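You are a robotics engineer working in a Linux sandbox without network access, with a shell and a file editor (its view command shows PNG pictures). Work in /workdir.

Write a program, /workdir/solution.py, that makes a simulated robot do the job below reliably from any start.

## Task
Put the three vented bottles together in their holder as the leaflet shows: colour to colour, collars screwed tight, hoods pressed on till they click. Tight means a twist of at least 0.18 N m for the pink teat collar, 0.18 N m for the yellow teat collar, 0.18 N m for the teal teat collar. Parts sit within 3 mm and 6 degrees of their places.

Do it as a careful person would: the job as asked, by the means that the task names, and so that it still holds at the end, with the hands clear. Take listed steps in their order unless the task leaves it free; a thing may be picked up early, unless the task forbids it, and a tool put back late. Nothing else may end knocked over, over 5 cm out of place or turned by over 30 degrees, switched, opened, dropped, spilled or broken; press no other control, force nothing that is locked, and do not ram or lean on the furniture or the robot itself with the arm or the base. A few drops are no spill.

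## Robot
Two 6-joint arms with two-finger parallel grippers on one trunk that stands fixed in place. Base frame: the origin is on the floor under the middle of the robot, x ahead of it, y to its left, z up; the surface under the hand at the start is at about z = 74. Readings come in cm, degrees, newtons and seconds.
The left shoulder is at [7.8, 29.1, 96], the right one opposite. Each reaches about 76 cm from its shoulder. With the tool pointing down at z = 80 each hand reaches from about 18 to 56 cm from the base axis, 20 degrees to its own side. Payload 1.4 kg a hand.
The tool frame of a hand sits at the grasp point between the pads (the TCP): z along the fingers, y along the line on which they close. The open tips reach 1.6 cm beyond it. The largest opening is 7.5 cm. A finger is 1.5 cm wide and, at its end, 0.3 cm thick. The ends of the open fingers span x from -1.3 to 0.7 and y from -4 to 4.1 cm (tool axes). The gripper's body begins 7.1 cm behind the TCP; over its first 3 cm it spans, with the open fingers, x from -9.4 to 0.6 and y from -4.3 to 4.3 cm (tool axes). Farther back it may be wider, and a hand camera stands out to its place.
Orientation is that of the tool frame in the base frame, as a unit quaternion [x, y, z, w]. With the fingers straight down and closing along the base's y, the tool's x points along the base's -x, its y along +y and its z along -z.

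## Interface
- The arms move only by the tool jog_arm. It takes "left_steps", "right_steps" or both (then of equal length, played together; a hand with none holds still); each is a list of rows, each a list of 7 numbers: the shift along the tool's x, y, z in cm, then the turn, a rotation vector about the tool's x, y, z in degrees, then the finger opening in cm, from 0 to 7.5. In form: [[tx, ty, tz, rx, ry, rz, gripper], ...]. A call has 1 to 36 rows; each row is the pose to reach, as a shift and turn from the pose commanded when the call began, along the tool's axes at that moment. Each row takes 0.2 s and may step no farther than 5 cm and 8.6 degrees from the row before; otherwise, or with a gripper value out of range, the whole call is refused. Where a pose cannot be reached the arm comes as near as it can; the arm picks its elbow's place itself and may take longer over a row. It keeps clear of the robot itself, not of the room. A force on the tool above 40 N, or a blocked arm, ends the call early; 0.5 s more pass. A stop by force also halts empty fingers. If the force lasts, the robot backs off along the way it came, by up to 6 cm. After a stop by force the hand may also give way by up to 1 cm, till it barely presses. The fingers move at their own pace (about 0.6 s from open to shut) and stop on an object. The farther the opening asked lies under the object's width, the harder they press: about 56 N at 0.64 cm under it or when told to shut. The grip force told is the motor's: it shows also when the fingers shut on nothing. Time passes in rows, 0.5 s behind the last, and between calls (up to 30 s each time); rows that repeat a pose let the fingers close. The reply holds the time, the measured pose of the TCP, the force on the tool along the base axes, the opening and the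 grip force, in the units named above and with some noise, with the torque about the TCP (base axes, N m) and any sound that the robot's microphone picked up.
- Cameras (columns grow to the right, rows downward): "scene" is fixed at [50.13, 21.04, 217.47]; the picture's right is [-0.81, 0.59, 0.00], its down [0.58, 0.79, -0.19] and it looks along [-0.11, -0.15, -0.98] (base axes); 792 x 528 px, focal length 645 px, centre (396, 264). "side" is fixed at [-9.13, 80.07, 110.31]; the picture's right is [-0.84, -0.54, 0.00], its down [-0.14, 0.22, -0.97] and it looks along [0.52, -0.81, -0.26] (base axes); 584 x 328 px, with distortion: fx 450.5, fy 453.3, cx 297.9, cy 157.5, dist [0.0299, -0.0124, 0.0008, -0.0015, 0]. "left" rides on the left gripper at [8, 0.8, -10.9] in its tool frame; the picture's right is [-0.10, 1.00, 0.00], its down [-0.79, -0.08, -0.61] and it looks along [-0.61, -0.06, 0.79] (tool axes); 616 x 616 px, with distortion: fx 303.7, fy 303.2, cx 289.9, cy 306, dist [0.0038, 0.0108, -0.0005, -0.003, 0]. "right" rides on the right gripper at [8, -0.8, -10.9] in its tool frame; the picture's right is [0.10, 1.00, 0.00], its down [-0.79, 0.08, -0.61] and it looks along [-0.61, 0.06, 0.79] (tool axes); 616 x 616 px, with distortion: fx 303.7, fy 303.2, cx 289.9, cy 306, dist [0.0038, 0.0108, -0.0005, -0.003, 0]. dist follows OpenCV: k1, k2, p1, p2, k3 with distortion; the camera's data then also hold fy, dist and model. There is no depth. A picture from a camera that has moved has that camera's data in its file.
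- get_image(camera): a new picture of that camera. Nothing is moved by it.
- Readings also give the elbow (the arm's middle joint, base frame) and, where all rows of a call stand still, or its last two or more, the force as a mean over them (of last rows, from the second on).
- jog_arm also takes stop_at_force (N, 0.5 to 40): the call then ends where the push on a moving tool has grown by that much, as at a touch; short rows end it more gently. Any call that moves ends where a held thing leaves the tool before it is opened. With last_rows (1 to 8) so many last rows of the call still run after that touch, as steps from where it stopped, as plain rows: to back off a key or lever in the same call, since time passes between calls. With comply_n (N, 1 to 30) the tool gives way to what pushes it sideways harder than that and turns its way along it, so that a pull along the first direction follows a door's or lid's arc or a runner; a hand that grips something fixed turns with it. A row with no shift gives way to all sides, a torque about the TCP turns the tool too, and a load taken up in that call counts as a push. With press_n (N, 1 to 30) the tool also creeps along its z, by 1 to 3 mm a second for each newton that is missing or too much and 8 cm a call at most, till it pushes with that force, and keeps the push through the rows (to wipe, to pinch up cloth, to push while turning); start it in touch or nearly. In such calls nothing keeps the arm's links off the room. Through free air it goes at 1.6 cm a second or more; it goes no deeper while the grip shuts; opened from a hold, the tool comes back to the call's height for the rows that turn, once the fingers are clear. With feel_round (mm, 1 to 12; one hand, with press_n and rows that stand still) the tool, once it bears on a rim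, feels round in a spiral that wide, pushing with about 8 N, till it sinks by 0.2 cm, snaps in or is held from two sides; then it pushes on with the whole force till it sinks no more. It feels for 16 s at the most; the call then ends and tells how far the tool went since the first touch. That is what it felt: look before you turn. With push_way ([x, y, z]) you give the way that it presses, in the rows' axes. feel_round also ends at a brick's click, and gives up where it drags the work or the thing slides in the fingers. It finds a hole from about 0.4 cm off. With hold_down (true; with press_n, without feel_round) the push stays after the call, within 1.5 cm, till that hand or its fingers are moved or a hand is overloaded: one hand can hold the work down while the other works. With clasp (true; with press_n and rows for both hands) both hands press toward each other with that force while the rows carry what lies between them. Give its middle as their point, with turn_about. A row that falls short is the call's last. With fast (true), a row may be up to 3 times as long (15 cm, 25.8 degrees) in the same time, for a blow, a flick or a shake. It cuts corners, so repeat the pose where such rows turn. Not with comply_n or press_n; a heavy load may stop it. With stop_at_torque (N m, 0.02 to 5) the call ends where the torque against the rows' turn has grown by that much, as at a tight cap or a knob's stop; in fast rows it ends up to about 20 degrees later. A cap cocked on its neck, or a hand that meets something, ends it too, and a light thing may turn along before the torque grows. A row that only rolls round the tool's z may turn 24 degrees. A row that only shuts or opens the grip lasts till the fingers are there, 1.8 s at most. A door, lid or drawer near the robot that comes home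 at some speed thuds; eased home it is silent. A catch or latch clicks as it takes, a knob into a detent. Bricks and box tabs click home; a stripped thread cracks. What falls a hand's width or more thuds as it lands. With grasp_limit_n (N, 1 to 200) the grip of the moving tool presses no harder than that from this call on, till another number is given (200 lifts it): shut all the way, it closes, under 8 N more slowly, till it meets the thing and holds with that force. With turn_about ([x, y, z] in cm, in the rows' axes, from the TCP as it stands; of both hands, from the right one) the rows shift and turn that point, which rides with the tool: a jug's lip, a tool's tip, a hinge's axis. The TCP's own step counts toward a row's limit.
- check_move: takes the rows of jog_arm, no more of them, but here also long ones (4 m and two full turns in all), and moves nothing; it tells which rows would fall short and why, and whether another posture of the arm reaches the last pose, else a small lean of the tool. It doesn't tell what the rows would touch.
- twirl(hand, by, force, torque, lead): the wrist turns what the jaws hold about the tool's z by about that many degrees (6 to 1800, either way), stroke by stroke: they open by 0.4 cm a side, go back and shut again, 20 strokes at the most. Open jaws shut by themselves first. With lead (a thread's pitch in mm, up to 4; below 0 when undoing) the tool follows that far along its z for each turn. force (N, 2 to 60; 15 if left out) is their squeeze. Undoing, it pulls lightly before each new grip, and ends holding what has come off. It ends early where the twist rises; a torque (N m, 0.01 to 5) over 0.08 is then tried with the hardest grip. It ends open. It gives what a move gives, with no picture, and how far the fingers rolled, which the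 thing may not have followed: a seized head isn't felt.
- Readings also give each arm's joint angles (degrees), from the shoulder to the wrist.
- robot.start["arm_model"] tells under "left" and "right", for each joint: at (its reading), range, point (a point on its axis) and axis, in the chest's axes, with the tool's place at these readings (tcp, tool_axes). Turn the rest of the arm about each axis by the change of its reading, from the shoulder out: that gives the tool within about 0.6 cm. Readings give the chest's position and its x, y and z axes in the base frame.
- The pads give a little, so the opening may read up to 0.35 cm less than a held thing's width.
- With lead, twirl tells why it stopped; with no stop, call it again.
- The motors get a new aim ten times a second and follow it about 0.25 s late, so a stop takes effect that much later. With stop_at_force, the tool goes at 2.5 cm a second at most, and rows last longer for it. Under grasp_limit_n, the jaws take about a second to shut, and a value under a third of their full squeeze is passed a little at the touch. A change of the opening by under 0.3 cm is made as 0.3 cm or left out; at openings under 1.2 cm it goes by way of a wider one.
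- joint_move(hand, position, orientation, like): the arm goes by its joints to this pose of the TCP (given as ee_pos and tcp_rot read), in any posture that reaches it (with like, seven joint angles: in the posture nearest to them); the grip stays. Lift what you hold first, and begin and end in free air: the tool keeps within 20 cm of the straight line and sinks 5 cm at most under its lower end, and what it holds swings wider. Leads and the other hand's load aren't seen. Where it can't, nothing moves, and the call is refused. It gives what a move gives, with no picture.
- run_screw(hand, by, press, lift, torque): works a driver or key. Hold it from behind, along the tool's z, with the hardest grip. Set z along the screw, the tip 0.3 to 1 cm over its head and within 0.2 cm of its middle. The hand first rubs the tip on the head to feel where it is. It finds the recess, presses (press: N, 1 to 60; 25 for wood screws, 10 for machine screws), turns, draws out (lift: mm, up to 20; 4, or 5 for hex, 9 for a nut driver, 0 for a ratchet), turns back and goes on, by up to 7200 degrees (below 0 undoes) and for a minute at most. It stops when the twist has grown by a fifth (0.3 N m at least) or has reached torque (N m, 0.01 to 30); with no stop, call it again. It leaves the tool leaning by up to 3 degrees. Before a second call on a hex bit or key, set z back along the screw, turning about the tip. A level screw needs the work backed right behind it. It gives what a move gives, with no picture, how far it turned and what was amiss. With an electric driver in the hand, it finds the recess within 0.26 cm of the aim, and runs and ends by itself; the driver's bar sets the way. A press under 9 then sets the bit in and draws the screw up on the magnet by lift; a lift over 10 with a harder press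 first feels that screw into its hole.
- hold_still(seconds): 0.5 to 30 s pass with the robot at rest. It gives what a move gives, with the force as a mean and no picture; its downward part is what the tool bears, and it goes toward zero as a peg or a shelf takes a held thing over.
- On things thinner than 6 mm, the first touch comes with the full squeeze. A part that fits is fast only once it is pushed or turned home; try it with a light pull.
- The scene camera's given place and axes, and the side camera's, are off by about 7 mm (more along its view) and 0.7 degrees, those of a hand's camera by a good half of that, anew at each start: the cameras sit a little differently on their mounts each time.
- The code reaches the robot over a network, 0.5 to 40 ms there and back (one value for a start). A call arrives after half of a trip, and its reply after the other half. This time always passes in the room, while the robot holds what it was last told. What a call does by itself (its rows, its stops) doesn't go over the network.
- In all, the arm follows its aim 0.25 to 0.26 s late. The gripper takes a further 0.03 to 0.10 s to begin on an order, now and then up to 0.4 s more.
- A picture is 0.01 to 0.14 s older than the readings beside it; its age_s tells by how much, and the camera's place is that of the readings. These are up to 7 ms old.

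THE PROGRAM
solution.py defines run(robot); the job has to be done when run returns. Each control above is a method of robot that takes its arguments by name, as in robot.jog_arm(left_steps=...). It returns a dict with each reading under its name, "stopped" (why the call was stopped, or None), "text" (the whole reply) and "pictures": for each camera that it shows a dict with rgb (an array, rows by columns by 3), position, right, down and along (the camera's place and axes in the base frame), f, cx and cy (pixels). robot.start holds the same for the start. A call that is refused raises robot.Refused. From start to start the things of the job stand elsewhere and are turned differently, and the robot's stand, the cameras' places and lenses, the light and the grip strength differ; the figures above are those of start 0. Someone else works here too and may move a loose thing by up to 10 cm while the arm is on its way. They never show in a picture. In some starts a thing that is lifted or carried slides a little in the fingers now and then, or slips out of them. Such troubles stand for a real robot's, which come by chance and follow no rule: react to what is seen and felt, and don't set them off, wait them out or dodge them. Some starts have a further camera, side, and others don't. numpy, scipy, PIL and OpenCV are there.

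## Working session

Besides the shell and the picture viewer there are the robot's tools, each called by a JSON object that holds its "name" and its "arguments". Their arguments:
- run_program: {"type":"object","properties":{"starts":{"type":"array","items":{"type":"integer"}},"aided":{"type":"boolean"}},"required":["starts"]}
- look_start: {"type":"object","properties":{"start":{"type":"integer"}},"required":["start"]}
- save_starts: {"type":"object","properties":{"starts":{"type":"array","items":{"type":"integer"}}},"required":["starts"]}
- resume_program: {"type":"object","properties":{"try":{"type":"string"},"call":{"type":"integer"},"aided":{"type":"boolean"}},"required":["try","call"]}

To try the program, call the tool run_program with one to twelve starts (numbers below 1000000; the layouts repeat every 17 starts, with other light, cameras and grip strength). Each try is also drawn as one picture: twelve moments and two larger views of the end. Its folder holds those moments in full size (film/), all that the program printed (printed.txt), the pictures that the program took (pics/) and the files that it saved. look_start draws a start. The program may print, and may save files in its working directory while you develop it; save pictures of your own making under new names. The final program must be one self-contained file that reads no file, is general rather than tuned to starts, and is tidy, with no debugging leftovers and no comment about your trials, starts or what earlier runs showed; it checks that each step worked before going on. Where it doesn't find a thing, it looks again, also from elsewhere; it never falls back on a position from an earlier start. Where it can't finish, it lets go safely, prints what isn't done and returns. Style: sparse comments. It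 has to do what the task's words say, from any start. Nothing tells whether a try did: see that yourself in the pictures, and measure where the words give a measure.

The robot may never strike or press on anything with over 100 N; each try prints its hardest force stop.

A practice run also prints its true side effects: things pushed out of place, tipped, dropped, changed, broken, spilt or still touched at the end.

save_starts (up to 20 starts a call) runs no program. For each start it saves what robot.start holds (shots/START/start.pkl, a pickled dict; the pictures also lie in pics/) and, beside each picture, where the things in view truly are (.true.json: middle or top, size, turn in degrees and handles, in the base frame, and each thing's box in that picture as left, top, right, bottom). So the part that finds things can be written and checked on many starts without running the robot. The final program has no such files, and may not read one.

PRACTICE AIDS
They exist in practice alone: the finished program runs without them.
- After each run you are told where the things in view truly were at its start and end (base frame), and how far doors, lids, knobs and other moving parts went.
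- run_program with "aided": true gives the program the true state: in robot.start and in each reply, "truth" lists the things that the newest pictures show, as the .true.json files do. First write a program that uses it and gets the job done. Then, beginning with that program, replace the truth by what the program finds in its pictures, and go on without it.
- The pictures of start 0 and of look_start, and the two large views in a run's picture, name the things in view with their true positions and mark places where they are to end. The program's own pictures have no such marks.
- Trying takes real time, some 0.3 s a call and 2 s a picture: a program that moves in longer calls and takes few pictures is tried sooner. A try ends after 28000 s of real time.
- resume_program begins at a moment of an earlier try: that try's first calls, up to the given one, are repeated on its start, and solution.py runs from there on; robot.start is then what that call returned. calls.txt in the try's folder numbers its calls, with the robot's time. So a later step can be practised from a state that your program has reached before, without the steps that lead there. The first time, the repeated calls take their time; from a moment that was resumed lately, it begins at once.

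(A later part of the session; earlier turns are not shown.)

{"name": "run_program", "arguments": {"starts": [1,2,3,4], "aided": true}}

```text
start 1: the program ran to its end; ended at 286 s after 163 calls; force stops 0; side effects: vb collar pink is still touched; picture: runs/019_start1/film.png
truly, at the start (base frame, cm): bottle holder middle [46.0, 2.3, 75.8], turned -94.0 degrees; pink vented bottle middle [37.4, 34.7, 79.2], turned -112.0 degrees; vent tube middle [48.8, 31.6, 80.2], turned -84.0 degrees; yellow vented bottle middle [30.7, 26.6, 79.2], turned -94.0 degrees; vent tube middle [49.4, 26.2, 80.2], turned -84.0 degrees; teal vented bottle middle [25.0, 38.0, 79.2], turned -89.0 degrees; vent tube middle [50.0, 20.7, 80.2], turned -84.0 degrees; pink teat collar middle [36.6, -38.4, 76.6], turned -9.0 degrees; pink bottle hood middle [43.9, -16.9, 76.3], turned 6.0 degrees; yellow teat collar middle [34.0, -15.3, 76.6], turned 37.0 degrees; yellow bottle hood middle [37.7, -25.0, 76.3], turned 1.0 degrees; teal teat collar middle [25.9, -23.0, 76.6], turned 19.0 degrees; teal bottle hood middle [54.7, -24.1, 76.3], turned 11.0 degrees; drying stand middle [49.4, 26.2, 78.8], turned -84.0 degrees; leaflet middle [70.7, 4.3, 87.3], turned -78.0 degrees
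truly, at the end (base frame, cm): bottle holder middle [46.0, 2.3, 75.8], turned -94.0 degrees; pink vented bottle middle [46.5, 10.3, 80.3], turned 170.0 degrees; vent tube middle [45.5, -5.8, 82.0], turned -79.0 degrees; yellow vented bottle middle [46.0, 2.3, 80.3], turned -112.0 degrees; vent tube middle [46.5, 10.3, 82.0], turned -106.0 degrees; teal vented bottle middle [45.5, -5.7, 80.3], turned 163.0 degrees; vent tube middle [46.1, 2.2, 82.0], turned -66.0 degrees; pink teat collar middle [46.3, 10.1, 90.3], turned 56.0 degrees; pink bottle hood middle [43.9, -16.9, 76.3], turned 6.0 degrees; yellow teat collar middle [34.0, -15.3, 76.6], turned 37.0 degrees; yellow bottle hood middle [37.7, -25.0, 76.3], turned 1.0 degrees; teal teat collar middle [25.9, -23.0, 76.6], turned 19.0 degrees; teal bottle hood middle [54.7, -24.1, 76.3], turned 11.0 degrees; drying stand middle [49.3, 26.3, 78.8], turned -84.0 degrees; leaflet middle [70.7, 4.3, 87.3], turned -78.0 degrees
  0.02] 2.61 0.71 ERR [ 0.07 -0.07  0.05] tilt 0
[151] MARK install collar pink
[151]    plan pink collar right [  0.38 -17.07  30.  ] -16.8 31.21
[151]       cross left [ 28.  40. 101.] [((0.0), 101)]
[152]       cross right [ 35.4  -38.86  82.2 ] [((0.0), 101)]
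[154]    pick pink collar [-0.13 -0.23  0.25] 0.8 ERR [ 0.11 -0.4   0.21] tilt 0
[157]    grip [-0.25 -0.15 -0.19] 4.36
[158]       cross right [45.41  9.32 89.97] [((2.0), 90), ((0.0), 92)]
[160]       held pink collar [ 0.18  0.2  -0.15] [-0.07 -0.07 -0.  ] [(0.51), (0.55), (0.58), (0.66)] ERR [-0.02  0.25  0.01] tilt 1
[160]       holder [-0.02  0.24  0.37] 0.59
[160]       seat pink bottle [-0.13 -0.08  0.13] [0. 0. 1.] 0.79 ERR [-0.05 -0.09  0.12] tilt 0
[160]    over pink collar [0.01 0.05] 0.66 4.71 TRUE miss [-0.2 -0.2] tilt 1 foot 87.7
Trying again: the right hand cannot reach [45.  9. 90.].
[161]    TRUE pink teat collar [46.3, 10.1, 90.3] yaw 56.0 tilt 1 [87.7, 93.0]
[161]  left p [ 27.72  39.89 100.94] qerr [ 0.07  0.4  -0.27 -0.27  0.    0.21] F [2.3 1.7 0.1] T [ 0.04 -0.04  0.02] w 3.56 0.2
[161]  right p [45.12  9.36 89.59] qerr [-0.2   1.19 -0.66  0.94 -0.17  0.22] F [ 3.6  3.5 -0.2] T [-0.01  0.01  0.01] w 4.36 28.7
Trying again: the pink collar cannot be brought to its place as it is held.
[162]    TRUE pink teat collar [46.3, 10.1, 90.3] yaw 56.0 tilt 1 [87.7, 93.0]
[162]  left p [ 27.72  39.89 100.94] qerr [ 0.07  0.4  -0.27 -0.27  0.    0.21] F [2.3 1.7 0.1] T [ 0.04 -0.04  0.02] w 3.56 0.2
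[162]  right p [45.12  9.36 89.59] qerr [-0.2   1.19 -0.66  0.94 -0.17  0.22] F [ 3.6  3.5 -0.2] T [-0.01  0.01  0.01] w 4.36 28.7
Trying again: the pink collar cannot be brought to its place as it is held.
[163]    TRUE pink teat collar [46.3, 10.1, 90.3] yaw 56.0 tilt 1 [87.7, 93.0]
[163]  left p [ 27.72  39.89 100.94] qerr [ 0.07  0.4  -0.27 -0.27  0.    0.21] F [2.3 1.7 0.1] T [ 0.04 -0.04  0.02] w 3.56 0.2
[163]  right p [45.12  9.36 89.59] qerr [-0.2   1.19 -0.66  0.94 -0.17  0.22] F [ 3.6  3.5 -0.2] T [-0.01  0.01  0.01] w 4.36 28.7
Traceback (most recent call last):
  File "solution.py", line 1514, in run
    try: experiment(rig, spy)
         ~~~~~~~~~~^^^^^^^^^^
  File "solution.py", line 1548, in experiment
    g.work()
    ~~~~~~^^
  File "solution.py", line 1430, in work
    self.persist(self.install, part)
    ~~~~~~~~~~~~^^^^^^^^^^^^^^^^^^^^
  File "solution.py", line 1419, in persist
    raise Trouble(f"gave up on the {part}")
<run_path>.Trouble: gave up on the pink collar

start 2: the program ran to its end; ended at 284 s after 165 calls; force stops 0; side effects: vb collar pink is still touched; picture: runs/019_start2/film.png
truly, at the start (base frame, cm): bottle holder middle [44.4, 5.9, 75.8], turned -76.0 degrees; pink vented bottle middle [41.4, 35.0, 79.2], turned -113.0 degrees; vent tube middle [53.6, 40.9, 80.2], turned -73.0 degrees; yellow vented bottle middle [25.2, 20.0, 79.2], turned -104.0 degrees; vent tube middle [55.3, 35.7, 80.2], turned -73.0 degrees; teal vented bottle middle [29.4, 36.7, 79.2], turned -63.0 degrees; vent tube middle [56.9, 30.4, 80.2], turned -73.0 degrees; pink teat collar middle [33.8, -33.4, 76.6], turned 26.0 degrees; pink bottle hood middle [51.9, -17.3, 76.3], turned 33.0 degrees; yellow teat collar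 middle [25.4, -10.2, 76.6], turned 37.0 degrees; yellow bottle hood middle [43.3, -36.2, 76.3], turned -32.0 degrees; teal teat collar middle [34.9, -19.4, 76.6], turned 39.0 degrees; teal bottle hood middle [49.8, -24.8, 76.3], turned 4.0 degrees; leaflet middle [70.0, -8.4, 87.3], turned -79.0 degrees; drying stand middle [55.3, 35.7, 78.8], turned -73.0 degrees
truly, at the end (base frame, cm): bottle holder middle [44.4, 5.9, 75.8], turned -76.0 degrees; pink vented bottle middle [42.4, 13.8, 80.3], turned -155.0 degrees; vent tube middle [46.2, -1.9, 82.0], turned -73.0 degrees; yellow vented bottle middle [44.3, 6.0, 80.3], turned -88.0 degrees; vent tube middle [42.4, 13.7, 82.0], turned -91.0 degrees; teal vented bottle middle [46.2, -1.8, 80.3], turned -127.0 degrees; vent tube middle [44.3, 5.9, 82.0], turned -51.0 degrees; pink teat collar middle [42.4, 13.5, 90.4], turned 96.0 degrees; pink bottle hood middle [51.9, -17.3, 76.3], turned 33.0 degrees; yellow teat collar middle [25.4, -10.2, 76.6], turned 37.0 degrees; yellow bottle hood middle [43.3, -36.2, 76.3], turned -32.0 degrees; teal teat collar middle [34.9, -19.4, 76.6], turned 39.0 degrees; teal bottle hood middle [49.8, -24.8, 76.3], turned 4.0 degrees; drying stand middle [55.2, 35.7, 78.8], turned -73.0 degrees; leaflet middle [70.0, -8.4, 87.3], turned -79.0 degrees
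2.56 0.72 ERR [ 0.03 -0.08  0.1 ] tilt 0
[153] MARK install collar pink
[153]    plan pink collar right [  0.27 -10.38  30.  ] -10.21 29.12
[153]       cross left [ 28.  40. 101.] [((0.0), 101)]
[154]       cross right [ 34.17 -35.07  82.2 ] [((0.0), 101)]
[156]    pick pink collar [-0.18 -0.22  0.29] 0.81 ERR [ 0.25 -0.58  0.25] tilt 0
[159]    grip [-0.24 -0.18 -0.17] 4.37
[160]       cross right [42.86 11.63 89.99] [((6.4), 90), ((0.0), 92)]
[162]       held pink collar [ 0.17  0.26 -0.11] [-0.07 -0.11 -0.01] [(0.54), (0.5), (0.54), (0.69)] ERR [-0.01  0.19  0.1 ] tilt 1
[162]       holder [-0.22  0.13  0.11] 0.68
[162]       seat pink bottle [-0.09  0.1  -0.01] [ 0.   -0.01  1.  ] 0.8 ERR [ 0.   -0.08 -0.02] tilt 0
[162]    over pink collar [0.36 0.16] 0.95 7.2 TRUE miss [ 0.  -0.3] tilt 1 foot 87.9
Trying again: the right hand cannot reach [43. 12. 90.].
[163]    TRUE pink teat collar [42.4, 13.5, 90.4] yaw 96.0 tilt 1 [87.8, 93.1]
[163]  left p [ 27.87  39.93 101.  ] qerr [ 0.1   0.43 -0.05 -0.58  0.07  0.42] F [ 2.2 -0.3  0.2] T [ 0.   -0.04  0.04] w 3.66 0.1
[163]  right p [42.78 11.68 89.86] qerr [-0.15  0.85 -0.61  0.62  0.25  0.35] F [7.5 9.1 0.9] T [-0.05  0.04  0.01] w 4.37 26.2
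Trying again: the pink collar cannot be brought to its place as it is held.
[164]    TRUE pink teat collar [42.4, 13.5, 90.4] yaw 96.0 tilt 1 [87.8, 93.1]
[164]  left p [ 27.87  39.93 101.  ] qerr [ 0.1   0.43 -0.05 -0.58  0.07  0.42] F [ 2.2 -0.3  0.2] T [ 0.   -0.04  0.04] w 3.66 0.1
[164]  right p [42.78 11.68 89.86] qerr [-0.15  0.85 -0.61  0.62  0.25  0.35] F [7.5 9.1 0.9] T [-0.05  0.04  0.01] w 4.37 26.2
Trying again: the pink collar cannot be brought to its place as it is held.
[165]    TRUE pink teat collar [42.4, 13.5, 90.4] yaw 96.0 tilt 1 [87.8, 93.1]
[165]  left p [ 27.87  39.93 101.  ] qerr [ 0.1   0.43 -0.05 -0.58  0.07  0.42] F [ 2.2 -0.3  0.2] T [ 0.   -0.04  0.04] w 3.66 0.1
[165]  right p [42.78 11.68 89.86] qerr [-0.15  0.85 -0.61  0.62  0.25  0.35] F [7.5 9.1 0.9] T [-0.05  0.04  0.01] w 4.37 26.2
Traceback (most recent call last):
  File "solution.py", line 1514, in run
    try: experiment(rig, spy)
         ~~~~~~~~~~^^^^^^^^^^
  File "solution.py", line 1548, in experiment
    g.work()
    ~~~~~~^^
  File "solution.py", line 1430, in work
    self.persist(self.install, part)
    ~~~~~~~~~~~~^^^^^^^^^^^^^^^^^^^^
  File "solution.py", line 1419, in persist
    raise Trouble(f"gave up on the {part}")
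<run_path>.Trouble: gave up on the pink collar

start 3: the program ran to its end; ended at 1014 s after 501 calls; force stops 0; side effects: none; picture: runs/019_start3/film.png
truly, at the start (base frame, cm): bottle holder middle [36.6, 3.5, 75.8], turned -98.0 degrees; pink vented bottle middle [41.1, 34.8, 79.2], turned -149.0 degrees; vent tube middle [50.3, 32.3, 80.2], turned -83.0 degrees; yellow vented bottle middle [23.4, 20.4, 79.2], turned -84.0 degrees; vent tube middle [51.0, 26.9, 80.2], turned -83.0 degrees; teal vented bottle middle [29.5, 33.8, 79.2], turned -59.0 degrees; vent tube middle [51.7, 21.4, 80.2], turned -83.0 degrees; pink teat collar middle [29.7, -30.4, 76.6], turned 6.0 degrees; pink bottle hood middle [53.2, -10.3, 76.3], turned -33.0 degrees; yellow teat collar middle [36.1, -15.7, 76.6], turned -29.0 degrees; yellow bottle hood middle [49.7, -34.0, 76.3], turned 16.0 degrees; teal teat collar middle [24.6, -17.5, 76.6], turned 14.0 degrees; teal bottle hood middle [60.9, -24.0, 76.3], turned -19.0 degrees; drying stand middle [51.0, 26.9, 78.8], turned -83.0 degrees; leaflet middle [70.7, 8.7, 87.3], turned -96.0 degrees
truly, at the end (base frame, cm): bottle holder middle [36.5, 3.5, 75.8], turned -98.0 degrees; pink vented bottle middle [37.6, 11.5, 80.3], turned 99.0 degrees; vent tube middle [35.5, -4.5, 82.0], turned -113.0 degrees; yellow vented bottle middle [36.4, 3.6, 80.3], turned -98.0 degrees; vent tube middle [36.4, 3.5, 82.0], turned -145.0 degrees; teal vented bottle middle [35.4, -4.5, 80.3], turned -175.0 degrees; vent tube middle [37.6, 11.4, 82.0], turned -146.0 degrees; pink teat collar middle [37.6, 11.5, 86.9], turned 172.0 degrees; pink bottle hood middle [37.6, 11.5, 88.0], turned -13.0 degrees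; yellow teat collar middle [36.4, 3.6, 86.9], turned 54.0 degrees; yellow bottle hood middle [36.4, 3.6, 88.0], turned 71.0 degrees; teal teat collar middle [35.4, -4.5, 86.9], turned 79.0 degrees; teal bottle hood middle [35.4, -4.5, 88.0], turned 17.0 degrees; drying stand middle [50.9, 26.9, 78.8], turned -84.0 degrees
ilt 0
[468] MARK install hood teal
[468]    plan teal hood right [ 0.2   5.49 25.  ] 5.44 53.83
[468]       cross left [ 28.  40. 101.] [((0.0), 101)]
[469]       cross right [ 59.16 -24.94  81.61] [((0.0), 101)]
[471]    pick teal hood [ 0.19 -0.1   0.19] 1.0 ERR [0.38 0.5  0.14] tilt 0
[474]    grip [ 0.    0.01 -0.1 ] 4.21
[475]       cross right [33.8  -5.88 93.1 ] [((1.1), 93), ((0.0), 95)]
[477]       held teal hood [ 0.06  0.08 -0.25] [-0. -0. -0.] [(0.62), (0.59), (0.6), (0.58), (0.24), (0.59), (0.58)] ERR [ 0.    0.18 -0.25] tilt 0
[477]       holder [-0.14  0.16  0.46] 0.88
[477]       seat teal bottle [-0.01 -0.1  -0.05] [0.01 0.   1.  ] 0.8 ERR [ 0.   -0.01 -0.06] tilt 0
[477]    over teal hood [0.04 0.04] 1.1 0.52 TRUE miss [0. 0.] tilt 0 foot 90.7
[478]       settle [ 0.06 -0.02  0.02] [0. 0. 0. 0. 0. 0.]
[479]       held teal hood [ 0.03  0.05 -0.06] [ 0. -0. -0.] [(0.58), (0.54), (0.57), (0.57), (0.33), (0.57), (0.49)] ERR [ 0.14  0.13 -0.29] tilt 0
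[479]       holder [ 0.01  0.03 -0.  ] 0.96
[479]       seat teal bottle [-0.01 -0.1  -0.05] [0. 0. 1.] 0.79 ERR [-0.   -0.01 -0.06] tilt 0
[479]    over teal hood [0.11 0.01] 0.96 0.28 TRUE miss [ 0.  -0.1] tilt 0 foot 90.7
[480]    down [ 0.08 -0.02 -0.18] [0.8 0.8 2.7]
[481]    down [-0.01 -0.03 -0.13] [-0.9  0.2  3.2]
[485]       holder [0.05 0.   0.02] 0.96
[485]       seat teal bottle [-0.03 -0.11 -0.  ] [0.01 0.   1.  ] 0.78 ERR [-0.01 -0.02 -0.01] tilt 0
[485]    check teal hood [-0.07 -0.04  0.27] 1.59 0.67 ERR [-0.01 -0.05  0.12] tilt 0
[485] MARK press hood teal
[485]       cross right [34.29 -5.31 94.81] [((0.0), 95)]
[487]       holder [ 0.09 -0.22 -0.32] 0.99
[487]       seat teal bottle [-0.12 -0.19  0.22] [0.01 0.01 1.  ] 0.76 ERR [-0.07 -0.06  0.21] tilt 0
[489]       settle [0.04 0.02 0.05] [0. 0. 0. 0. 0. 0.]
[491]    press 10 6.5 [ 3.2  1.2 10.7] [0.03 0.04 0.11] False
[492]    press 10 9.0 [ 0.9  0.3 11.4] [0.02 0.04 0.07] False
[493]    press 10 11.5 [ 0.7 -0.3 14.2] [-0.    0.05  0.01] False
[494]    press 10 14.0 [ 1.1  0.  16.4] [-0.02  0.04 -0.02] False
[495] jog_arm heard: snap
[495]    press 10 16.5 [ 1.  -0.4 19.6] [-0.02  0.01 -0.04] True
[499]       holder [-0.08  0.17  0.2 ] 0.88
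[499]       seat teal bottle [-0.01 -0.06 -0.04] [0. 0. 1.] 0.81 ERR [ 0.    0.02 -0.05] tilt 0
[499]    check teal hood [ 0.01 -0.03  0.06] 1.6 0.75 ERR [0.05 0.01 0.01] tilt 0
[499]       cross left [ 28.  40. 101.] [((0.0), 101)]
[500]       cross right [ 28. -40. 101.] [((0.0), 101)]

start 4: the program ran to its end; ended at 114 s after 63 calls; force stops 0; side effects: vb bottle teal is still touched; picture: runs/019_start4/film.png
truly, at the start (base frame, cm): bottle holder middle [46.0, 1.9, 75.8], turned -60.0 degrees; pink vented bottle middle [39.8, 20.4, 79.2], turned -75.0 degrees; vent tube middle [55.2, 36.4, 80.2], turned -105.0 degrees; yellow vented bottle middle [36.0, 28.1, 79.2], turned -82.0 degrees; vent tube middle [53.8, 31.1, 80.2], turned -105.0 degrees; teal vented bottle middle [28.3, 41.2, 79.2], turned -102.0 degrees; vent tube middle [52.3, 25.8, 80.2], turned -105.0 degrees; pink teat collar middle [31.4, -34.8, 76.6], turned 14.0 degrees; pink bottle hood middle [51.0, -18.3, 76.3], turned 9.0 degrees; yellow teat collar middle [29.1, -12.0, 76.6], turned -24.0 degrees; yellow bottle hood middle [52.4, -36.1, 76.3], turned -13.0 degrees; teal teat collar middle [36.0, -19.6, 76.6], turned 7.0 degrees; teal bottle hood middle [59.3, -21.5, 76.3], turned -23.0 degrees; drying stand middle [53.8, 31.1, 78.8], turned -105.0 degrees
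truly, at the end (base frame, cm): bottle holder middle [46.0, 1.9, 75.8], turned -60.0 degrees; pink vented bottle middle [39.8, 20.4, 79.2], turned -75.0 degrees; vent tube middle [55.2, 36.4, 80.2], turned -105.0 degrees; yellow vented bottle middle [36.0, 28.1, 79.2], turned -82.0 degrees; vent tube middle [53.8, 31.1, 80.2], turned -105.0 degrees; teal vented bottle middle [50.0, -4.9, 83.0], turned 171.0 degrees; vent tube middle [52.3, 25.8, 80.2], turned -105.0 degrees; pink teat collar middle [31.4, -34.8, 76.6], turned 14.0 degrees; pink bottle hood middle [51.0, -18.3, 76.3], turned 9.0 degrees; yellow teat collar middle [29.1, -12.0, 76.6], turned -24.0 degrees; yellow bottle hood middle [52.4, -36.1, 76.3], turned -13.0 degrees; teal teat collar middle [36.0, -19.6, 76.6], turned 7.0 degrees; teal bottle hood middle [59.3, -21.5, 76.3], turned -23.0 degrees; leaflet middle [76.4, 10.8, 87.3], turned -82.0 degrees; drying stand middle [53.8, 31.1, 78.8], turned -105.0 degrees
l bottle [-0.2   0.16 -0.14] [-0.02  0.01 -0.  ] [(0.9)] ERR [0.01 0.01 0.1 ] tilt 1
[54]       holder [ 0.11 -0.08 -0.17] 0.99
[54]    over teal bottle [-0.58  0.09] 0.92 1.29 TRUE miss [-0.6   0.03] tilt 1 foot 78.4
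[55]       settle [-0.05  0.1  -0.42] [0. 0. 0. 0. 0. 0.]
[56]       settle [ 0.01 -0.14 -0.07] [ 0.01  0.   -0.54  0.37 -0.07 -0.04]
[57]       settle [-0.1  -0.   -0.32] [-0.02 -0.03 -0.59  0.57  0.05 -0.08]
[58]       settle [ 0.07 -0.09 -0.04] [-0.08 -0.05 -0.96  0.82 -0.01 -0.06]
[59]       settle [ 0.03  0.07 -0.11] [-0.08 -0.65 -0.36  0.22  0.06 -0.04]
[60]       held teal bottle [ 0.13 -0.04 -0.51] [-0.03  0.01 -0.  ] [(0.91)] ERR [-0.01 -0.04  0.26] tilt 1
[60]       holder [ 0.22 -0.11 -0.4 ] 0.75
[60]    over teal bottle [-0.03  0.19] 0.38 1.68 TRUE miss [0.   0.13] tilt 1 foot 77.7
Trying again: the left hand cannot reach [50. -7. 86.].
[61]    TRUE teal vented bottle [50.0, -4.9, 83.0] yaw 171.0 tilt 1 [77.7, 88.2]
[61]  left p [49.34 -6.3  85.77] qerr [-0.45  1.89 -0.78  1.14 -0.42 -0.54] F [ 7.5 -5.6 -0.3] T [ 0.05  0.06 -0.07] w 4.48 21.8
[61]  right p [ 27.96 -40.15 101.12] qerr [-0.26  0.74 -0.74  0.68  0.21 -0.07] F [ 1.6 -0.8  2.1] T [0.03 0.03 0.01] w 7.5 0.0
Trying again: the teal bottle cannot be brought to its place as it is held.
[62]    TRUE teal vented bottle [50.0, -4.9, 83.0] yaw 171.0 tilt 1 [77.7, 88.2]
[62]  left p [49.34 -6.3  85.77] qerr [-0.45  1.89 -0.78  1.14 -0.42 -0.54] F [ 7.5 -5.6 -0.3] T [ 0.05  0.06 -0.07] w 4.48 21.8
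[62]  right p [ 27.96 -40.15 101.12] qerr [-0.26  0.74 -0.74  0.68  0.21 -0.07] F [ 1.6 -0.8  2.1] T [0.03 0.03 0.01] w 7.5 0.0
Trying again: the teal bottle cannot be brought to its place as it is held.
[63]    TRUE teal vented bottle [50.0, -4.9, 83.0] yaw 171.0 tilt 1 [77.7, 88.2]
[63]  left p [49.34 -6.3  85.77] qerr [-0.45  1.89 -0.78  1.14 -0.42 -0.54] F [ 7.5 -5.6 -0.3] T [ 0.05  0.06 -0.07] w 4.48 21.8
[63]  right p [ 27.96 -40.15 101.12] qerr [-0.26  0.74 -0.74  0.68  0.21 -0.07] F [ 1.6 -0.8  2.1] T [0.03 0.03 0.01] w 7.5 0.0
Traceback (most recent call last):
  File "solution.py", line 1514, in run
    try: experiment(rig, spy)
         ~~~~~~~~~~^^^^^^^^^^
  File "solution.py", line 1548, in experiment
    g.work()
    ~~~~~~^^
  File "solution.py", line 1430, in work
    self.persist(self.install, part)
    ~~~~~~~~~~~~^^^^^^^^^^^^^^^^^^^^
  File "solution.py", line 1419, in persist
    raise Trouble(f"gave up on the {part}")
<run_path>.Trouble: gave up on the teal bottle
```

```bash
cd /workdir/dev; ls -la --time-style=full-iso ../runs/019*/printed.txt; for s in 1 2 3 4; do echo == $s; grep -v "settle\|cross\|  at \| holder \[" ../runs/019_start$s/printed.txt | cut -c1-200 | grep -i "calib\|trying\|held\|pick\|twist\|TRUE rel\|press\|heard\|meet\|helper" | head -$([ $s = 3 ] && echo 130 || echo 40); done
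```

```text
-rw-r--r-- 1 agent agent 16494 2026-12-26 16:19:05.709827484 +0000 ../runs/019_start1/printed.txt
-rw-r--r-- 1 agent agent 15984 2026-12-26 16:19:10.637827664 +0000 ../runs/019_start2/printed.txt
-rw-r--r-- 1 agent agent 55898 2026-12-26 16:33:34.349859232 +0000 ../runs/019_start3/printed.txt
-rw-r--r-- 1 agent agent  8142 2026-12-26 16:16:30.321821805 +0000 ../runs/019_start4/printed.txt
== 1
[19] left calibration 8 [1.54 0.83 1.04 2.03 0.94 1.31 1.31 1.21] [ 0.44 -0.59  0.54  0.62  1.69  8.54 -0.51  0.15 -0.29  0.05  0.33 -0.5   0.12 -0.19  0.61  0.02  0.01 -0.   -0.03  0.05 -0.03] [-0.17
[34] right calibration 7 [1.17 1.64 0.79 1.82 1.51 1.91 1.25] [-0.16  0.33  0.37 -0.78 -0.65  0.41 -0.87 -0.86  0.12 -0.77 -0.43 -0.19  0.01 -0.24  0.46  0.03 -0.01 -0.02  0.07 -0.05  0.02] [-0.42  0.
[48]    pick teal bottle [-0.31  0.24 -0.04] 0.85 ERR [-0.09  0.73 -0.05] tilt 0
[54]       held teal bottle [-0.12  0.14  0.03] [-0.01  0.01 -0.  ] [(0.84)] ERR [-0.13  0.02  0.09] tilt 1
[57]       held teal bottle [-0.    0.    0.01] [-0. -0. -0.] [(0.91)] ERR [-0.25  0.01  0.06] tilt 1
[60]       held teal bottle [ 0.  0. -0.] [-0. -0. -0.] [(0.9)] ERR [-0.08  0.06  0.15] tilt 1
[68]    pick yellow bottle [-0.13 -0.09 -0.13] 0.94 ERR [-0.14  0.42 -0.14] tilt 0
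[74]       held yellow bottle [-0.   -0.03  0.01] [ 0. -0. -0.] [(0.91)] ERR [-0.18  0.1  -0.04] tilt 1
[76]       held yellow bottle [-0.  0. -0.] [ 0.  0. -0.] [(0.92)] ERR [-0.06  0.06 -0.01] tilt 1
[84]    pick pink bottle [-0.17  0.1  -0.18] 0.85 ERR [-0.    0.64 -0.19] tilt 0
[90]       held pink bottle [-0.05  0.12  0.09] [-0. -0. -0.] [(0.79)] ERR [-0.19  0.13 -0.13] tilt 1
[94]       held pink bottle [0. 0. 0.] [-0. -0. -0.] [(0.77)] ERR [-0.05  0.1  -0.1 ] tilt 1
[102]    pick vent for the teal bottle [-0.   -0.04 -0.12] 0.77 ERR [-0.1  0.5 -0.1] tilt 0
[108]       held vent for the teal bottle [ 0.14 -0.09 -0.12] [ 0. -0. -0.] [(0.8)] ERR [0.19 0.06 0.09] tilt 2
[111]       held vent for the teal bottle [-0.03  0.01  0.01] [ 0. -0. -0.] [(0.82)] ERR [-0.08  0.08  0.13] tilt 1
[119]    pick vent for the yellow bottle [ 0.18 -0.24 -0.08] 0.69 ERR [-0.01  0.43 -0.06] tilt 0
[125]       held vent for the yellow bottle [ 0.1  -0.06 -0.14] [-0.  0.  0.] [(0.84)] ERR [0.06 0.18 0.04] tilt 1
[129]       held vent for the yellow bottle [ 0.03 -0.02 -0.04] [ 0. -0. -0.] [(0.83)] ERR [-0.04  0.06 -0.07] tilt 1
[137]    pick vent for the pink bottle [-0.05  0.02 -0.08] 0.75 ERR [-0.2   0.4  -0.06] tilt 0
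[143]       held vent for the pink bottle [ 0.11 -0.04 -0.11] [-0.01  0.   -0.  ] [(0.75)] ERR [-0.04  0.11 -0.08] tilt 0
[145]       held vent for the pink bottle [ 0.01 -0.    0.01] [-0.  0. -0.] [(0.78)] ERR [ 0.02 -0.01 -0.12] tilt 0
[154]    pick pink collar [-0.13 -0.23  0.25] 0.8 ERR [ 0.11 -0.4   0.21] tilt 0
[160]       held pink collar [ 0.18  0.2  -0.15] [-0.07 -0.07 -0.  ] [(0.51), (0.55), (0.58), (0.66)] ERR [-0.02  0.25  0.01] tilt 1
Trying again: the right hand cannot reach [45.  9. 90.].
Trying again: the pink collar cannot be brought to its place as it is held.
Trying again: the pink collar cannot be brought to its place as it is held.
== 2
[21] left calibration 9 [1.38 1.63 0.86 2.68 1.4  1.38 1.   2.01 1.17] [ 0.53 -0.22  0.78  0.92  1.13 -3.93  1.15 -1.64 -0.02 -0.04  0.11 -0.47  0.1  -0.36  0.27  0.09  0.03 -0.01 -0.05  0.12 -0.03] [
[36] right calibration 7 [1.62 1.47 1.09 1.83 0.84 2.09 2.07] [-0.82  0.38 -0.32  1.66 -1.58 -0.94  0.97 -1.8  -0.27 -0.99 -0.34  0.28 -0.04 -0.25  0.48  0.02 -0.01 -0.01  0.03 -0.01  0.01] [ 0.5   0.
[50]    pick teal bottle [-0.32  0.12 -0.11] 0.87 ERR [-0.13  0.34 -0.12] tilt 0
[56]       held teal bottle [-0.12  0.11 -0.09] [ 0.01 -0.01 -0.  ] [(0.82)] ERR [-0.   -0.12 -0.12] tilt 1
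[62]       held teal bottle [0. 0. 0.] [-0. -0.  0.] [(0.82)] ERR [-0.05 -0.13 -0.11] tilt 1
[64]       held teal bottle [ 0.03 -0.01 -0.04] [ 0. -0. -0.] [(0.87)] ERR [ 0.14 -0.11 -0.15] tilt 1
[72]    pick yellow bottle [-0.16 -0.2  -0.04] 0.91 ERR [-0.19  0.23 -0.05] tilt 0
[78]       held yellow bottle [-0.09  0.07 -0.  ] [ 0. -0. -0.] [(0.87)] ERR [-0.2   0.1  -0.09] tilt 1
[80]       held yellow bottle [-0. -0.  0.] [ 0.  0. -0.] [(0.91)] ERR [-0.03 -0.01 -0.04] tilt 0
[88]    pick pink bottle [-0.22  0.01 -0.19] 0.92 ERR [-0.15  0.42 -0.2 ] tilt 0
[94]       held pink bottle [-0.05  0.08 -0.02] [ 0.01 -0.01 -0.  ] [(0.84)] ERR [-0.03  0.01 -0.18] tilt 1
[97]       held pink bottle [0.   0.01 0.  ] [-0. -0. -0.] [(0.87)] ERR [ 0.07 -0.02 -0.2 ] tilt 0
[105]    pick vent for the teal bottle [ 0.   -0.03 -0.11] 0.77 ERR [ 0.09  0.34 -0.1 ] tilt 0
[111]       held vent for the teal bottle [ 0.15 -0.05 -0.18] [ 0. -0. -0.] [(0.79)] ERR [ 0.27 -0.16  0.11] tilt 1
[114]       held vent for the teal bottle [ 0.02 -0.01 -0.04] [ 0. -0. -0.] [(0.78)] ERR [ 0.02 -0.03 -0.01] tilt 1
[122]    pick vent for the yellow bottle [ 0.13 -0.07 -0.08] 0.72 ERR [-0.21  0.45 -0.06] tilt 0
[128]       held vent for the yellow bottle [ 0.19 -0.09 -0.26] [ 0.01 -0.   -0.  ] [(0.88)] ERR [ 0.12  0.03 -0.04] tilt 1
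[131]       held vent for the yellow bottle [-0.01  0.   -0.01] [ 0. -0. -0.] [(0.87)] ERR [ 0.1  -0.07 -0.08] tilt 0
[139]    pick vent for the pink bottle [ 0.    0.03 -0.08] 0.73 ERR [-0.13  0.35 -0.06] tilt 0
[145]       held vent for the pink bottle [ 0.19 -0.02 -0.19] [-0. -0.  0.] [(0.86)] ERR [ 0.2   0.06 -0.1 ] tilt 0
[147]       held vent for the pink bottle [-0.1   0.05  0.15] [-0.01  0.   -0.  ] [(0.83)] ERR [-0.03 -0.14 -0.05] tilt 1
[156]    pick pink collar [-0.18 -0.22  0.29] 0.81 ERR [ 0.25 -0.58  0.25] tilt 0
[162]       held pink collar [ 0.17  0.26 -0.11] [-0.07 -0.11 -0.01] [(0.54), (0.5), (0.54), (0.69)] ERR [-0.01  0.19  0.1 ] tilt 1
Trying again: the right hand cannot reach [43. 12. 90.].
Trying again: the pink collar cannot be brought to its place as it is held.
Trying again: the pink collar cannot be brought to its place as it is held.
== 3
[21] left calibration 9 [1.19 0.57 0.69 2.67 2.12 1.26 1.52 1.46 1.14] [ 0.47 -0.44  1.55  0.53  1.16  1.4  -0.36 -1.13  0.34 -0.02 -0.42  0.12  0.28 -0.36  0.42  0.06  0.03 -0.01 -0.02  0.03 -0.04] [
[40] right calibration 9 [1.65 1.45 0.99 1.5  1.22 2.21 1.12 1.39 2.13] [ 0.18 -0.46  1.74 -1.7   0.9  -1.92 -1.15 -0.79  0.7   0.02 -1.05  0.16  0.35 -0.49  0.3   0.1  -0.01 -0.02  0.04  0.14  0.  ] 
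[89]    pick teal bottle [ 0.06 -0.5  -0.19] 0.89 ERR [-0.38  0.02 -0.2 ] tilt 0
[95]       held teal bottle [-0.04  0.08  0.1 ] [-0.  0. -0.] [(0.96)] ERR [-0.03 -0.1   0.13] tilt 0
[98]       held teal bottle [0.   0.01 0.01] [-0. -0.  0.] [(0.96)] ERR [0.07 0.05 0.16] tilt 0
[106]    pick yellow bottle [-0.17 -0.31 -0.15] 0.93 ERR [-0.44 -0.15 -0.16] tilt 0
[112]       held yellow bottle [ 0.06 -0.06  0.04] [-0.  0.  0.] [(0.87)] ERR [-0.22  0.05  0.04] tilt 1
[115]       held yellow bottle [ 0. -0.  0.] [-0.  0.  0.] [(0.9)] ERR [0.01 0.07 0.05] tilt 0
[123]    pick pink bottle [-0.15 -0.07 -0.15] 0.92 ERR [-0.42  0.33 -0.16] tilt 0
[129]       held pink bottle [-0.06  0.12  0.05] [ 0. -0. -0.] [(0.86)] ERR [-0.19  0.08 -0.09] tilt 0
[132]       held pink bottle [-0.  0.  0.] [-0. -0. -0.] [(0.84)] ERR [-0.12 -0.07  0.  ] tilt 0
[140]    pick vent for the teal bottle [ 0.07 -0.11 -0.13] 0.78 ERR [-0.19  0.26 -0.11] tilt 0
[146]       held vent for the teal bottle [-0.19  0.24  0.32] [ 0. -0. -0.] [(0.79)] ERR [-0.05  0.3   0.38] tilt 0
[150]       held vent for the teal bottle [-0.1   0.1   0.12] [-0.  0. -0.] [(0.79)] ERR [-0.42  0.37  0.47] tilt 1
[158]    pick vent for the yellow bottle [ 0.1  -0.11 -0.1 ] 0.8 ERR [-0.38  0.35 -0.08] tilt 0
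[164]       held vent for the yellow bottle [ 0.04 -0.04 -0.1 ] [ 0. -0. -0.] [(0.72)] ERR [ 0.06 -0.03 -0.11] tilt 0
[169]       held vent for the yellow bottle [-0. -0. -0.] [ 0. -0.  0.] [(0.67)] ERR [ 0.08 -0.17 -0.11] tilt 0
[177]    pick vent for the pink bottle [ 0.12 -0.01 -0.09] 0.75 ERR [-0.19  0.4  -0.08] tilt 0
[183]       held vent for the pink bottle [ 0.11 -0.04 -0.07] [-0.  0. -0.] [(0.68)] ERR [ 0.09  0.01 -0.16] tilt 0
[187]       held vent for the pink bottle [ 0.01 -0.   -0.02] [ 0. -0.  0.] [(0.72)] ERR [ 0.13 -0.02 -0.23] tilt 0
[196]    pick pink collar [-0.06 -0.27 -0.06] 0.86 ERR [ 0.37 -0.14 -0.09] tilt 0
[202]       held pink collar [ 0.01  0.03 -0.05] [ 0.  0. -0.] [(0.87)] ERR [ 0.08  0.18 -0.12] tilt 0
[204]       held pink collar [-0. -0. -0.] [ 0.  0. -0.] [(0.85)] ERR [ 0.03  0.08 -0.14] tilt 0
[236]       held pink bottle [ 0.06 -0.14 -0.08] [ 0. -0. -0.] [(0.81)] ERR [ 0.09 -0.16 -0.03] tilt 1
[239]    meet [0.37 0.57 0.09] [-0.02 -0.02  1.  ] 0.59 ERR [0.39 0.36 0.35] tilt 0
[242]    helper 4.7 [-0.4 -2.4  0.3] [ 1.9 -1.2  0.9]
[243]    twist 2.5 0.29 0.27 [ 2.4 -2.6  1.9] [-1.6 -1.7  0.1] -0.88
[244]    twist 3.5 0.4 0.37 [ 2.9 -3.4  0.3] [-1.1 -1.4  0.3] -1.11
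[245] TRUE rel 73.0 bottle 118.0 [31.4, 8.9, 96.4] tilt 1 dz 6.6 age 0 0
[251]       held pink bottle [-0.04 -0.03 -0.32] [ 0.  0. -0.] [(0.77)] ERR [ 0.   -0.11 -0.17] tilt 1
[254]       held pink bottle [-0.04 -0.01  0.03] [ 0.  0. -0.] [(0.84)] ERR [-0.05 -0.18 -0.12] tilt 0
[256]       held pink bottle [-0.01 -0.01  0.01] [0. 0. 0.] [(0.84)] ERR [ 0.09 -0.02 -0.11] tilt 0
[265]    pick yellow collar [-0.11 -0.19 -0.01] 0.86 ERR [ 0.12 -0.   -0.05] tilt 0
[271]       held yellow collar [-0.03 -0.02 -0.08] [ 0.  0. -0.] [(0.78)] ERR [ 0.1   0.14 -0.18] tilt 0
[274]       held yellow collar [ 0.01  0.01 -0.01] [ 0.  0. -0.] [(0.76)] ERR [ 0.13  0.01 -0.15] tilt 0
[308]       held yellow bottle [ 0.14 -0.05  0.02] [ 0. -0. -0.] [(0.84)] ERR [0.03 0.02 0.11] tilt 1
[311]    meet [0.32 0.67 0.38] [-0.02 -0.03  1.  ] 0.57 ERR [0.26 0.43 0.36] tilt 0
[314]    helper 4.72 [-2.4 -1.7  1.2] [ 2.2 -1.6  0.8]
[315]    twist 2.5 0.37 0.2 [ 1.9 -2.6 -0.4] [-1.  -1.1  0.2] -0.58
[316]    twist 3.5 0.49 0.36 [ 2.4 -2.8 -0.5] [-0.9 -2.4  1.2] -0.82
[317] TRUE rel 152.0 bottle -58.0 [31.3, 9.0, 96.7] tilt 0 dz 6.6 age 0 0
[323]       held yellow bottle [-0.03  0.06 -0.01] [ 0.   -0.01 -0.  ] [(0.85)] ERR [-0.01  0.   -0.06] tilt 0
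[327]       held yellow bottle [-0. -0.  0.] [ 0.  0. -0.] [(0.85)] ERR [-0.12 -0.14 -0.  ] tilt 0
[329]       held yellow bottle [ 0. -0. -0.] [-0. -0. -0.] [(0.86)] ERR [-0.04 -0.02 -0.04] tilt 0
[338]    pick teal collar [-0.23 -0.13 -0.07] 0.76 ERR [ 0.1  -0.01 -0.11] tilt 0
[344]       held teal collar [-0.02 -0.04 -0.02] [ 0. -0.  0.] [(0.78)] ERR [ 0.1   0.2  -0.13] tilt 0
[348]       held teal collar [ 0.  0. -0.] [ 0. -0. -0.] [(0.59), (0.48), (0.76)] ERR [ 0.13  0.06 -0.2 ] tilt 1
[378]       held teal bottle [ 0.08 -0.15 -0.05] [-0.  0.  0.] [(0.87)] ERR [-0.03  0.02 -0.04] tilt 0
[381]    meet [-0.08  0.13  0.15] [0.02 0.01 1.  ] 0.61 ERR [0.01 0.   0.11] tilt 1
[384]    helper 4.67 [-1.   1.3  0.5] [ 2.   1.8 -0.1]
[385]    twist 2.5 0.29 0.12 [2.4 0.8 1.6] [-0.4  3.4 -0.2] -0.92
[386]    twist 3.5 0.45 0.33 [2.6 0.  2.3] [-0.4  3.   1.6] -1.22
[387] TRUE rel -106.0 bottle -164.0 [30.9, -7.2, 96.4] tilt 0 dz 6.6 age 0 0
[393]       held teal bottle [ 0.03  0.01 -0.01] [-0. -0.  0.] [(0.87)] ERR [ 0.03 -0.21 -0.04] tilt 0
[396]       held teal bottle [ 0.   -0.01  0.  ] [-0.  0.  0.] [(0.88)] ERR [-0.05  0.15 -0.08] tilt 0
[404]    pick pink hood [ 0.12 -0.32  0.12] 0.99 ERR [ 0.09 -0.18  0.07] tilt 0
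[410]       held pink hood [ 0.03  0.05 -0.22] [-0. -0.  0.] [(0.68)] ERR [ 0.06  0.04 -0.09] tilt 1
[412]       held pink hood [-0.  0.  0.] [-0. -0.  0.] [(0.62), (0.64), (0.62), (0.68)] ERR [-0.06 -0.04 -0.06] tilt 0
[418] MARK press hood pink
[425]    press 10 6.5 [0.2 0.3 8.1] [0.15 0.06 0.05] False
[426]    press 10 9.0 [ 0.4  0.2 10.8] [0.12 0.05 0.01] False
[427]    press 10 11.5 [ 0.2  0.4 14.2] [ 0.14  0.06 -0.08] False
[428]    press 10 14.0 [-0.4  1.3 15. ] [ 0.11  0.04 -0.1 ] False
[429] jog_arm heard: snap
[429]    press 10 16.5 [ 0.9  0.1 17.8] [ 0.08  0.   -0.11] True
[436]    pick yellow hood [-0.    0.02  0.15] 0.97 ERR [0.44 0.35 0.1 ] tilt 0
[442]       held yellow hood [ 0.03  0.04 -0.16] [-0. -0. -0.] [(0.64), (0.58), (0.62), (0.64), (0.15), (0.6), (0.63)] ERR [-0.14  0.12 -0.17] tilt 0
[446]       held yellow hood [-0.01 -0.02  0.02] [-0. -0. -0.] [(0.65), (0.57), (0.57), (0.65), (0.18), (0.58), (0.48)] ERR [-0.04 -0.04 -0.12] tilt 0
[452] MARK press hood yellow
[460]    press 10 6.5 [0.  0.1 9.4] [0.01 0.03 0.09] False
[461]    press 10 9.0 [ 0.1  0.3 12.5] [-0.04  0.01  0.04] False
[462]    press 10 11.5 [ 0.6 -0.6 14.4] [-0.08 -0.    0.  ] False
[463]    press 10 14.0 [ 1.4 -0.2 16.3] [-0.13  0.   -0.05] False
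[464] jog_arm heard: snap
[464]    press 10 16.5 [-0.4  1.3 17.5] [-0.12 -0.06 -0.07] True
[471]    pick teal hood [ 0.19 -0.1   0.19] 1.0 ERR [0.38 0.5  0.14] tilt 0
[477]       held teal hood [ 0.06  0.08 -0.25] [-0. -0. -0.] [(0.62), (0.59), (0.6), (0.58), (0.24), (0.59), (0.58)] ERR [ 0.    0.18 -0.25] tilt 0
[479]       held teal hood [ 0.03  0.05 -0.06] [ 0. -0. -0.] [(0.58), (0.54), (0.57), (0.57), (0.33), (0.57), (0.49)] ERR [ 0.14  0.13 -0.29] tilt 0
[485] MARK press hood teal
[491]    press 10 6.5 [ 3.2  1.2 10.7] [0.03 0.04 0.11] False
[492]    press 10 9.0 [ 0.9  0.3 11.4] [0.02 0.04 0.07] False
[493]    press 10 11.5 [ 0.7 -0.3 14.2] [-0.    0.05  0.01] False
[494]    press 10 14.0 [ 1.1  0.  16.4] [-0.02  0.04 -0.02] False
[495] jog_arm heard: snap
[495]    press 10 16.5 [ 1.  -0.4 19.6] [-0.02  0.01 -0.04] True
== 4
[19] left calibration 8 [1.01 1.59 0.95 2.87 1.79 2.45 1.25 1.1 ] [-0.15 -0.3   0.38  2.27 -0.75  1.19  0.48 -0.63 -0.6   0.65  0.06  0.36 -0.05 -0.11  0.49  0.05  0.02 -0.01 -0.13  0.07 -0.02] [-0.39
[34] right calibration 7 [1.51 1.46 1.14 1.44 0.45 1.72 2.26] [ 0.02  0.13 -0.18 -0.07  0.18 -2.86 -0.79 -1.45 -0.25 -1.28 -0.28  0.45 -0.01 -0.32  0.52  0.03 -0.01 -0.02 -0.02  0.01  0.  ] [0.04 0.22
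[48]    pick teal bottle [-0.34  0.31  0.09] 0.86 ERR [-0.28  0.6   0.08] tilt 0
[54]       held teal bottle [-0.2   0.16 -0.14] [-0.02  0.01 -0.  ] [(0.9)] ERR [0.01 0.01 0.1 ] tilt 1
[60]       held teal bottle [ 0.13 -0.04 -0.51] [-0.03  0.01 -0.  ] [(0.91)] ERR [-0.01 -0.04  0.26] tilt 1
Trying again: the left hand cannot reach [50. -7. 86.].
Trying again: the teal bottle cannot be brought to its place as it is held.
Trying again: the teal bottle cannot be brought to its place as it is held.
```

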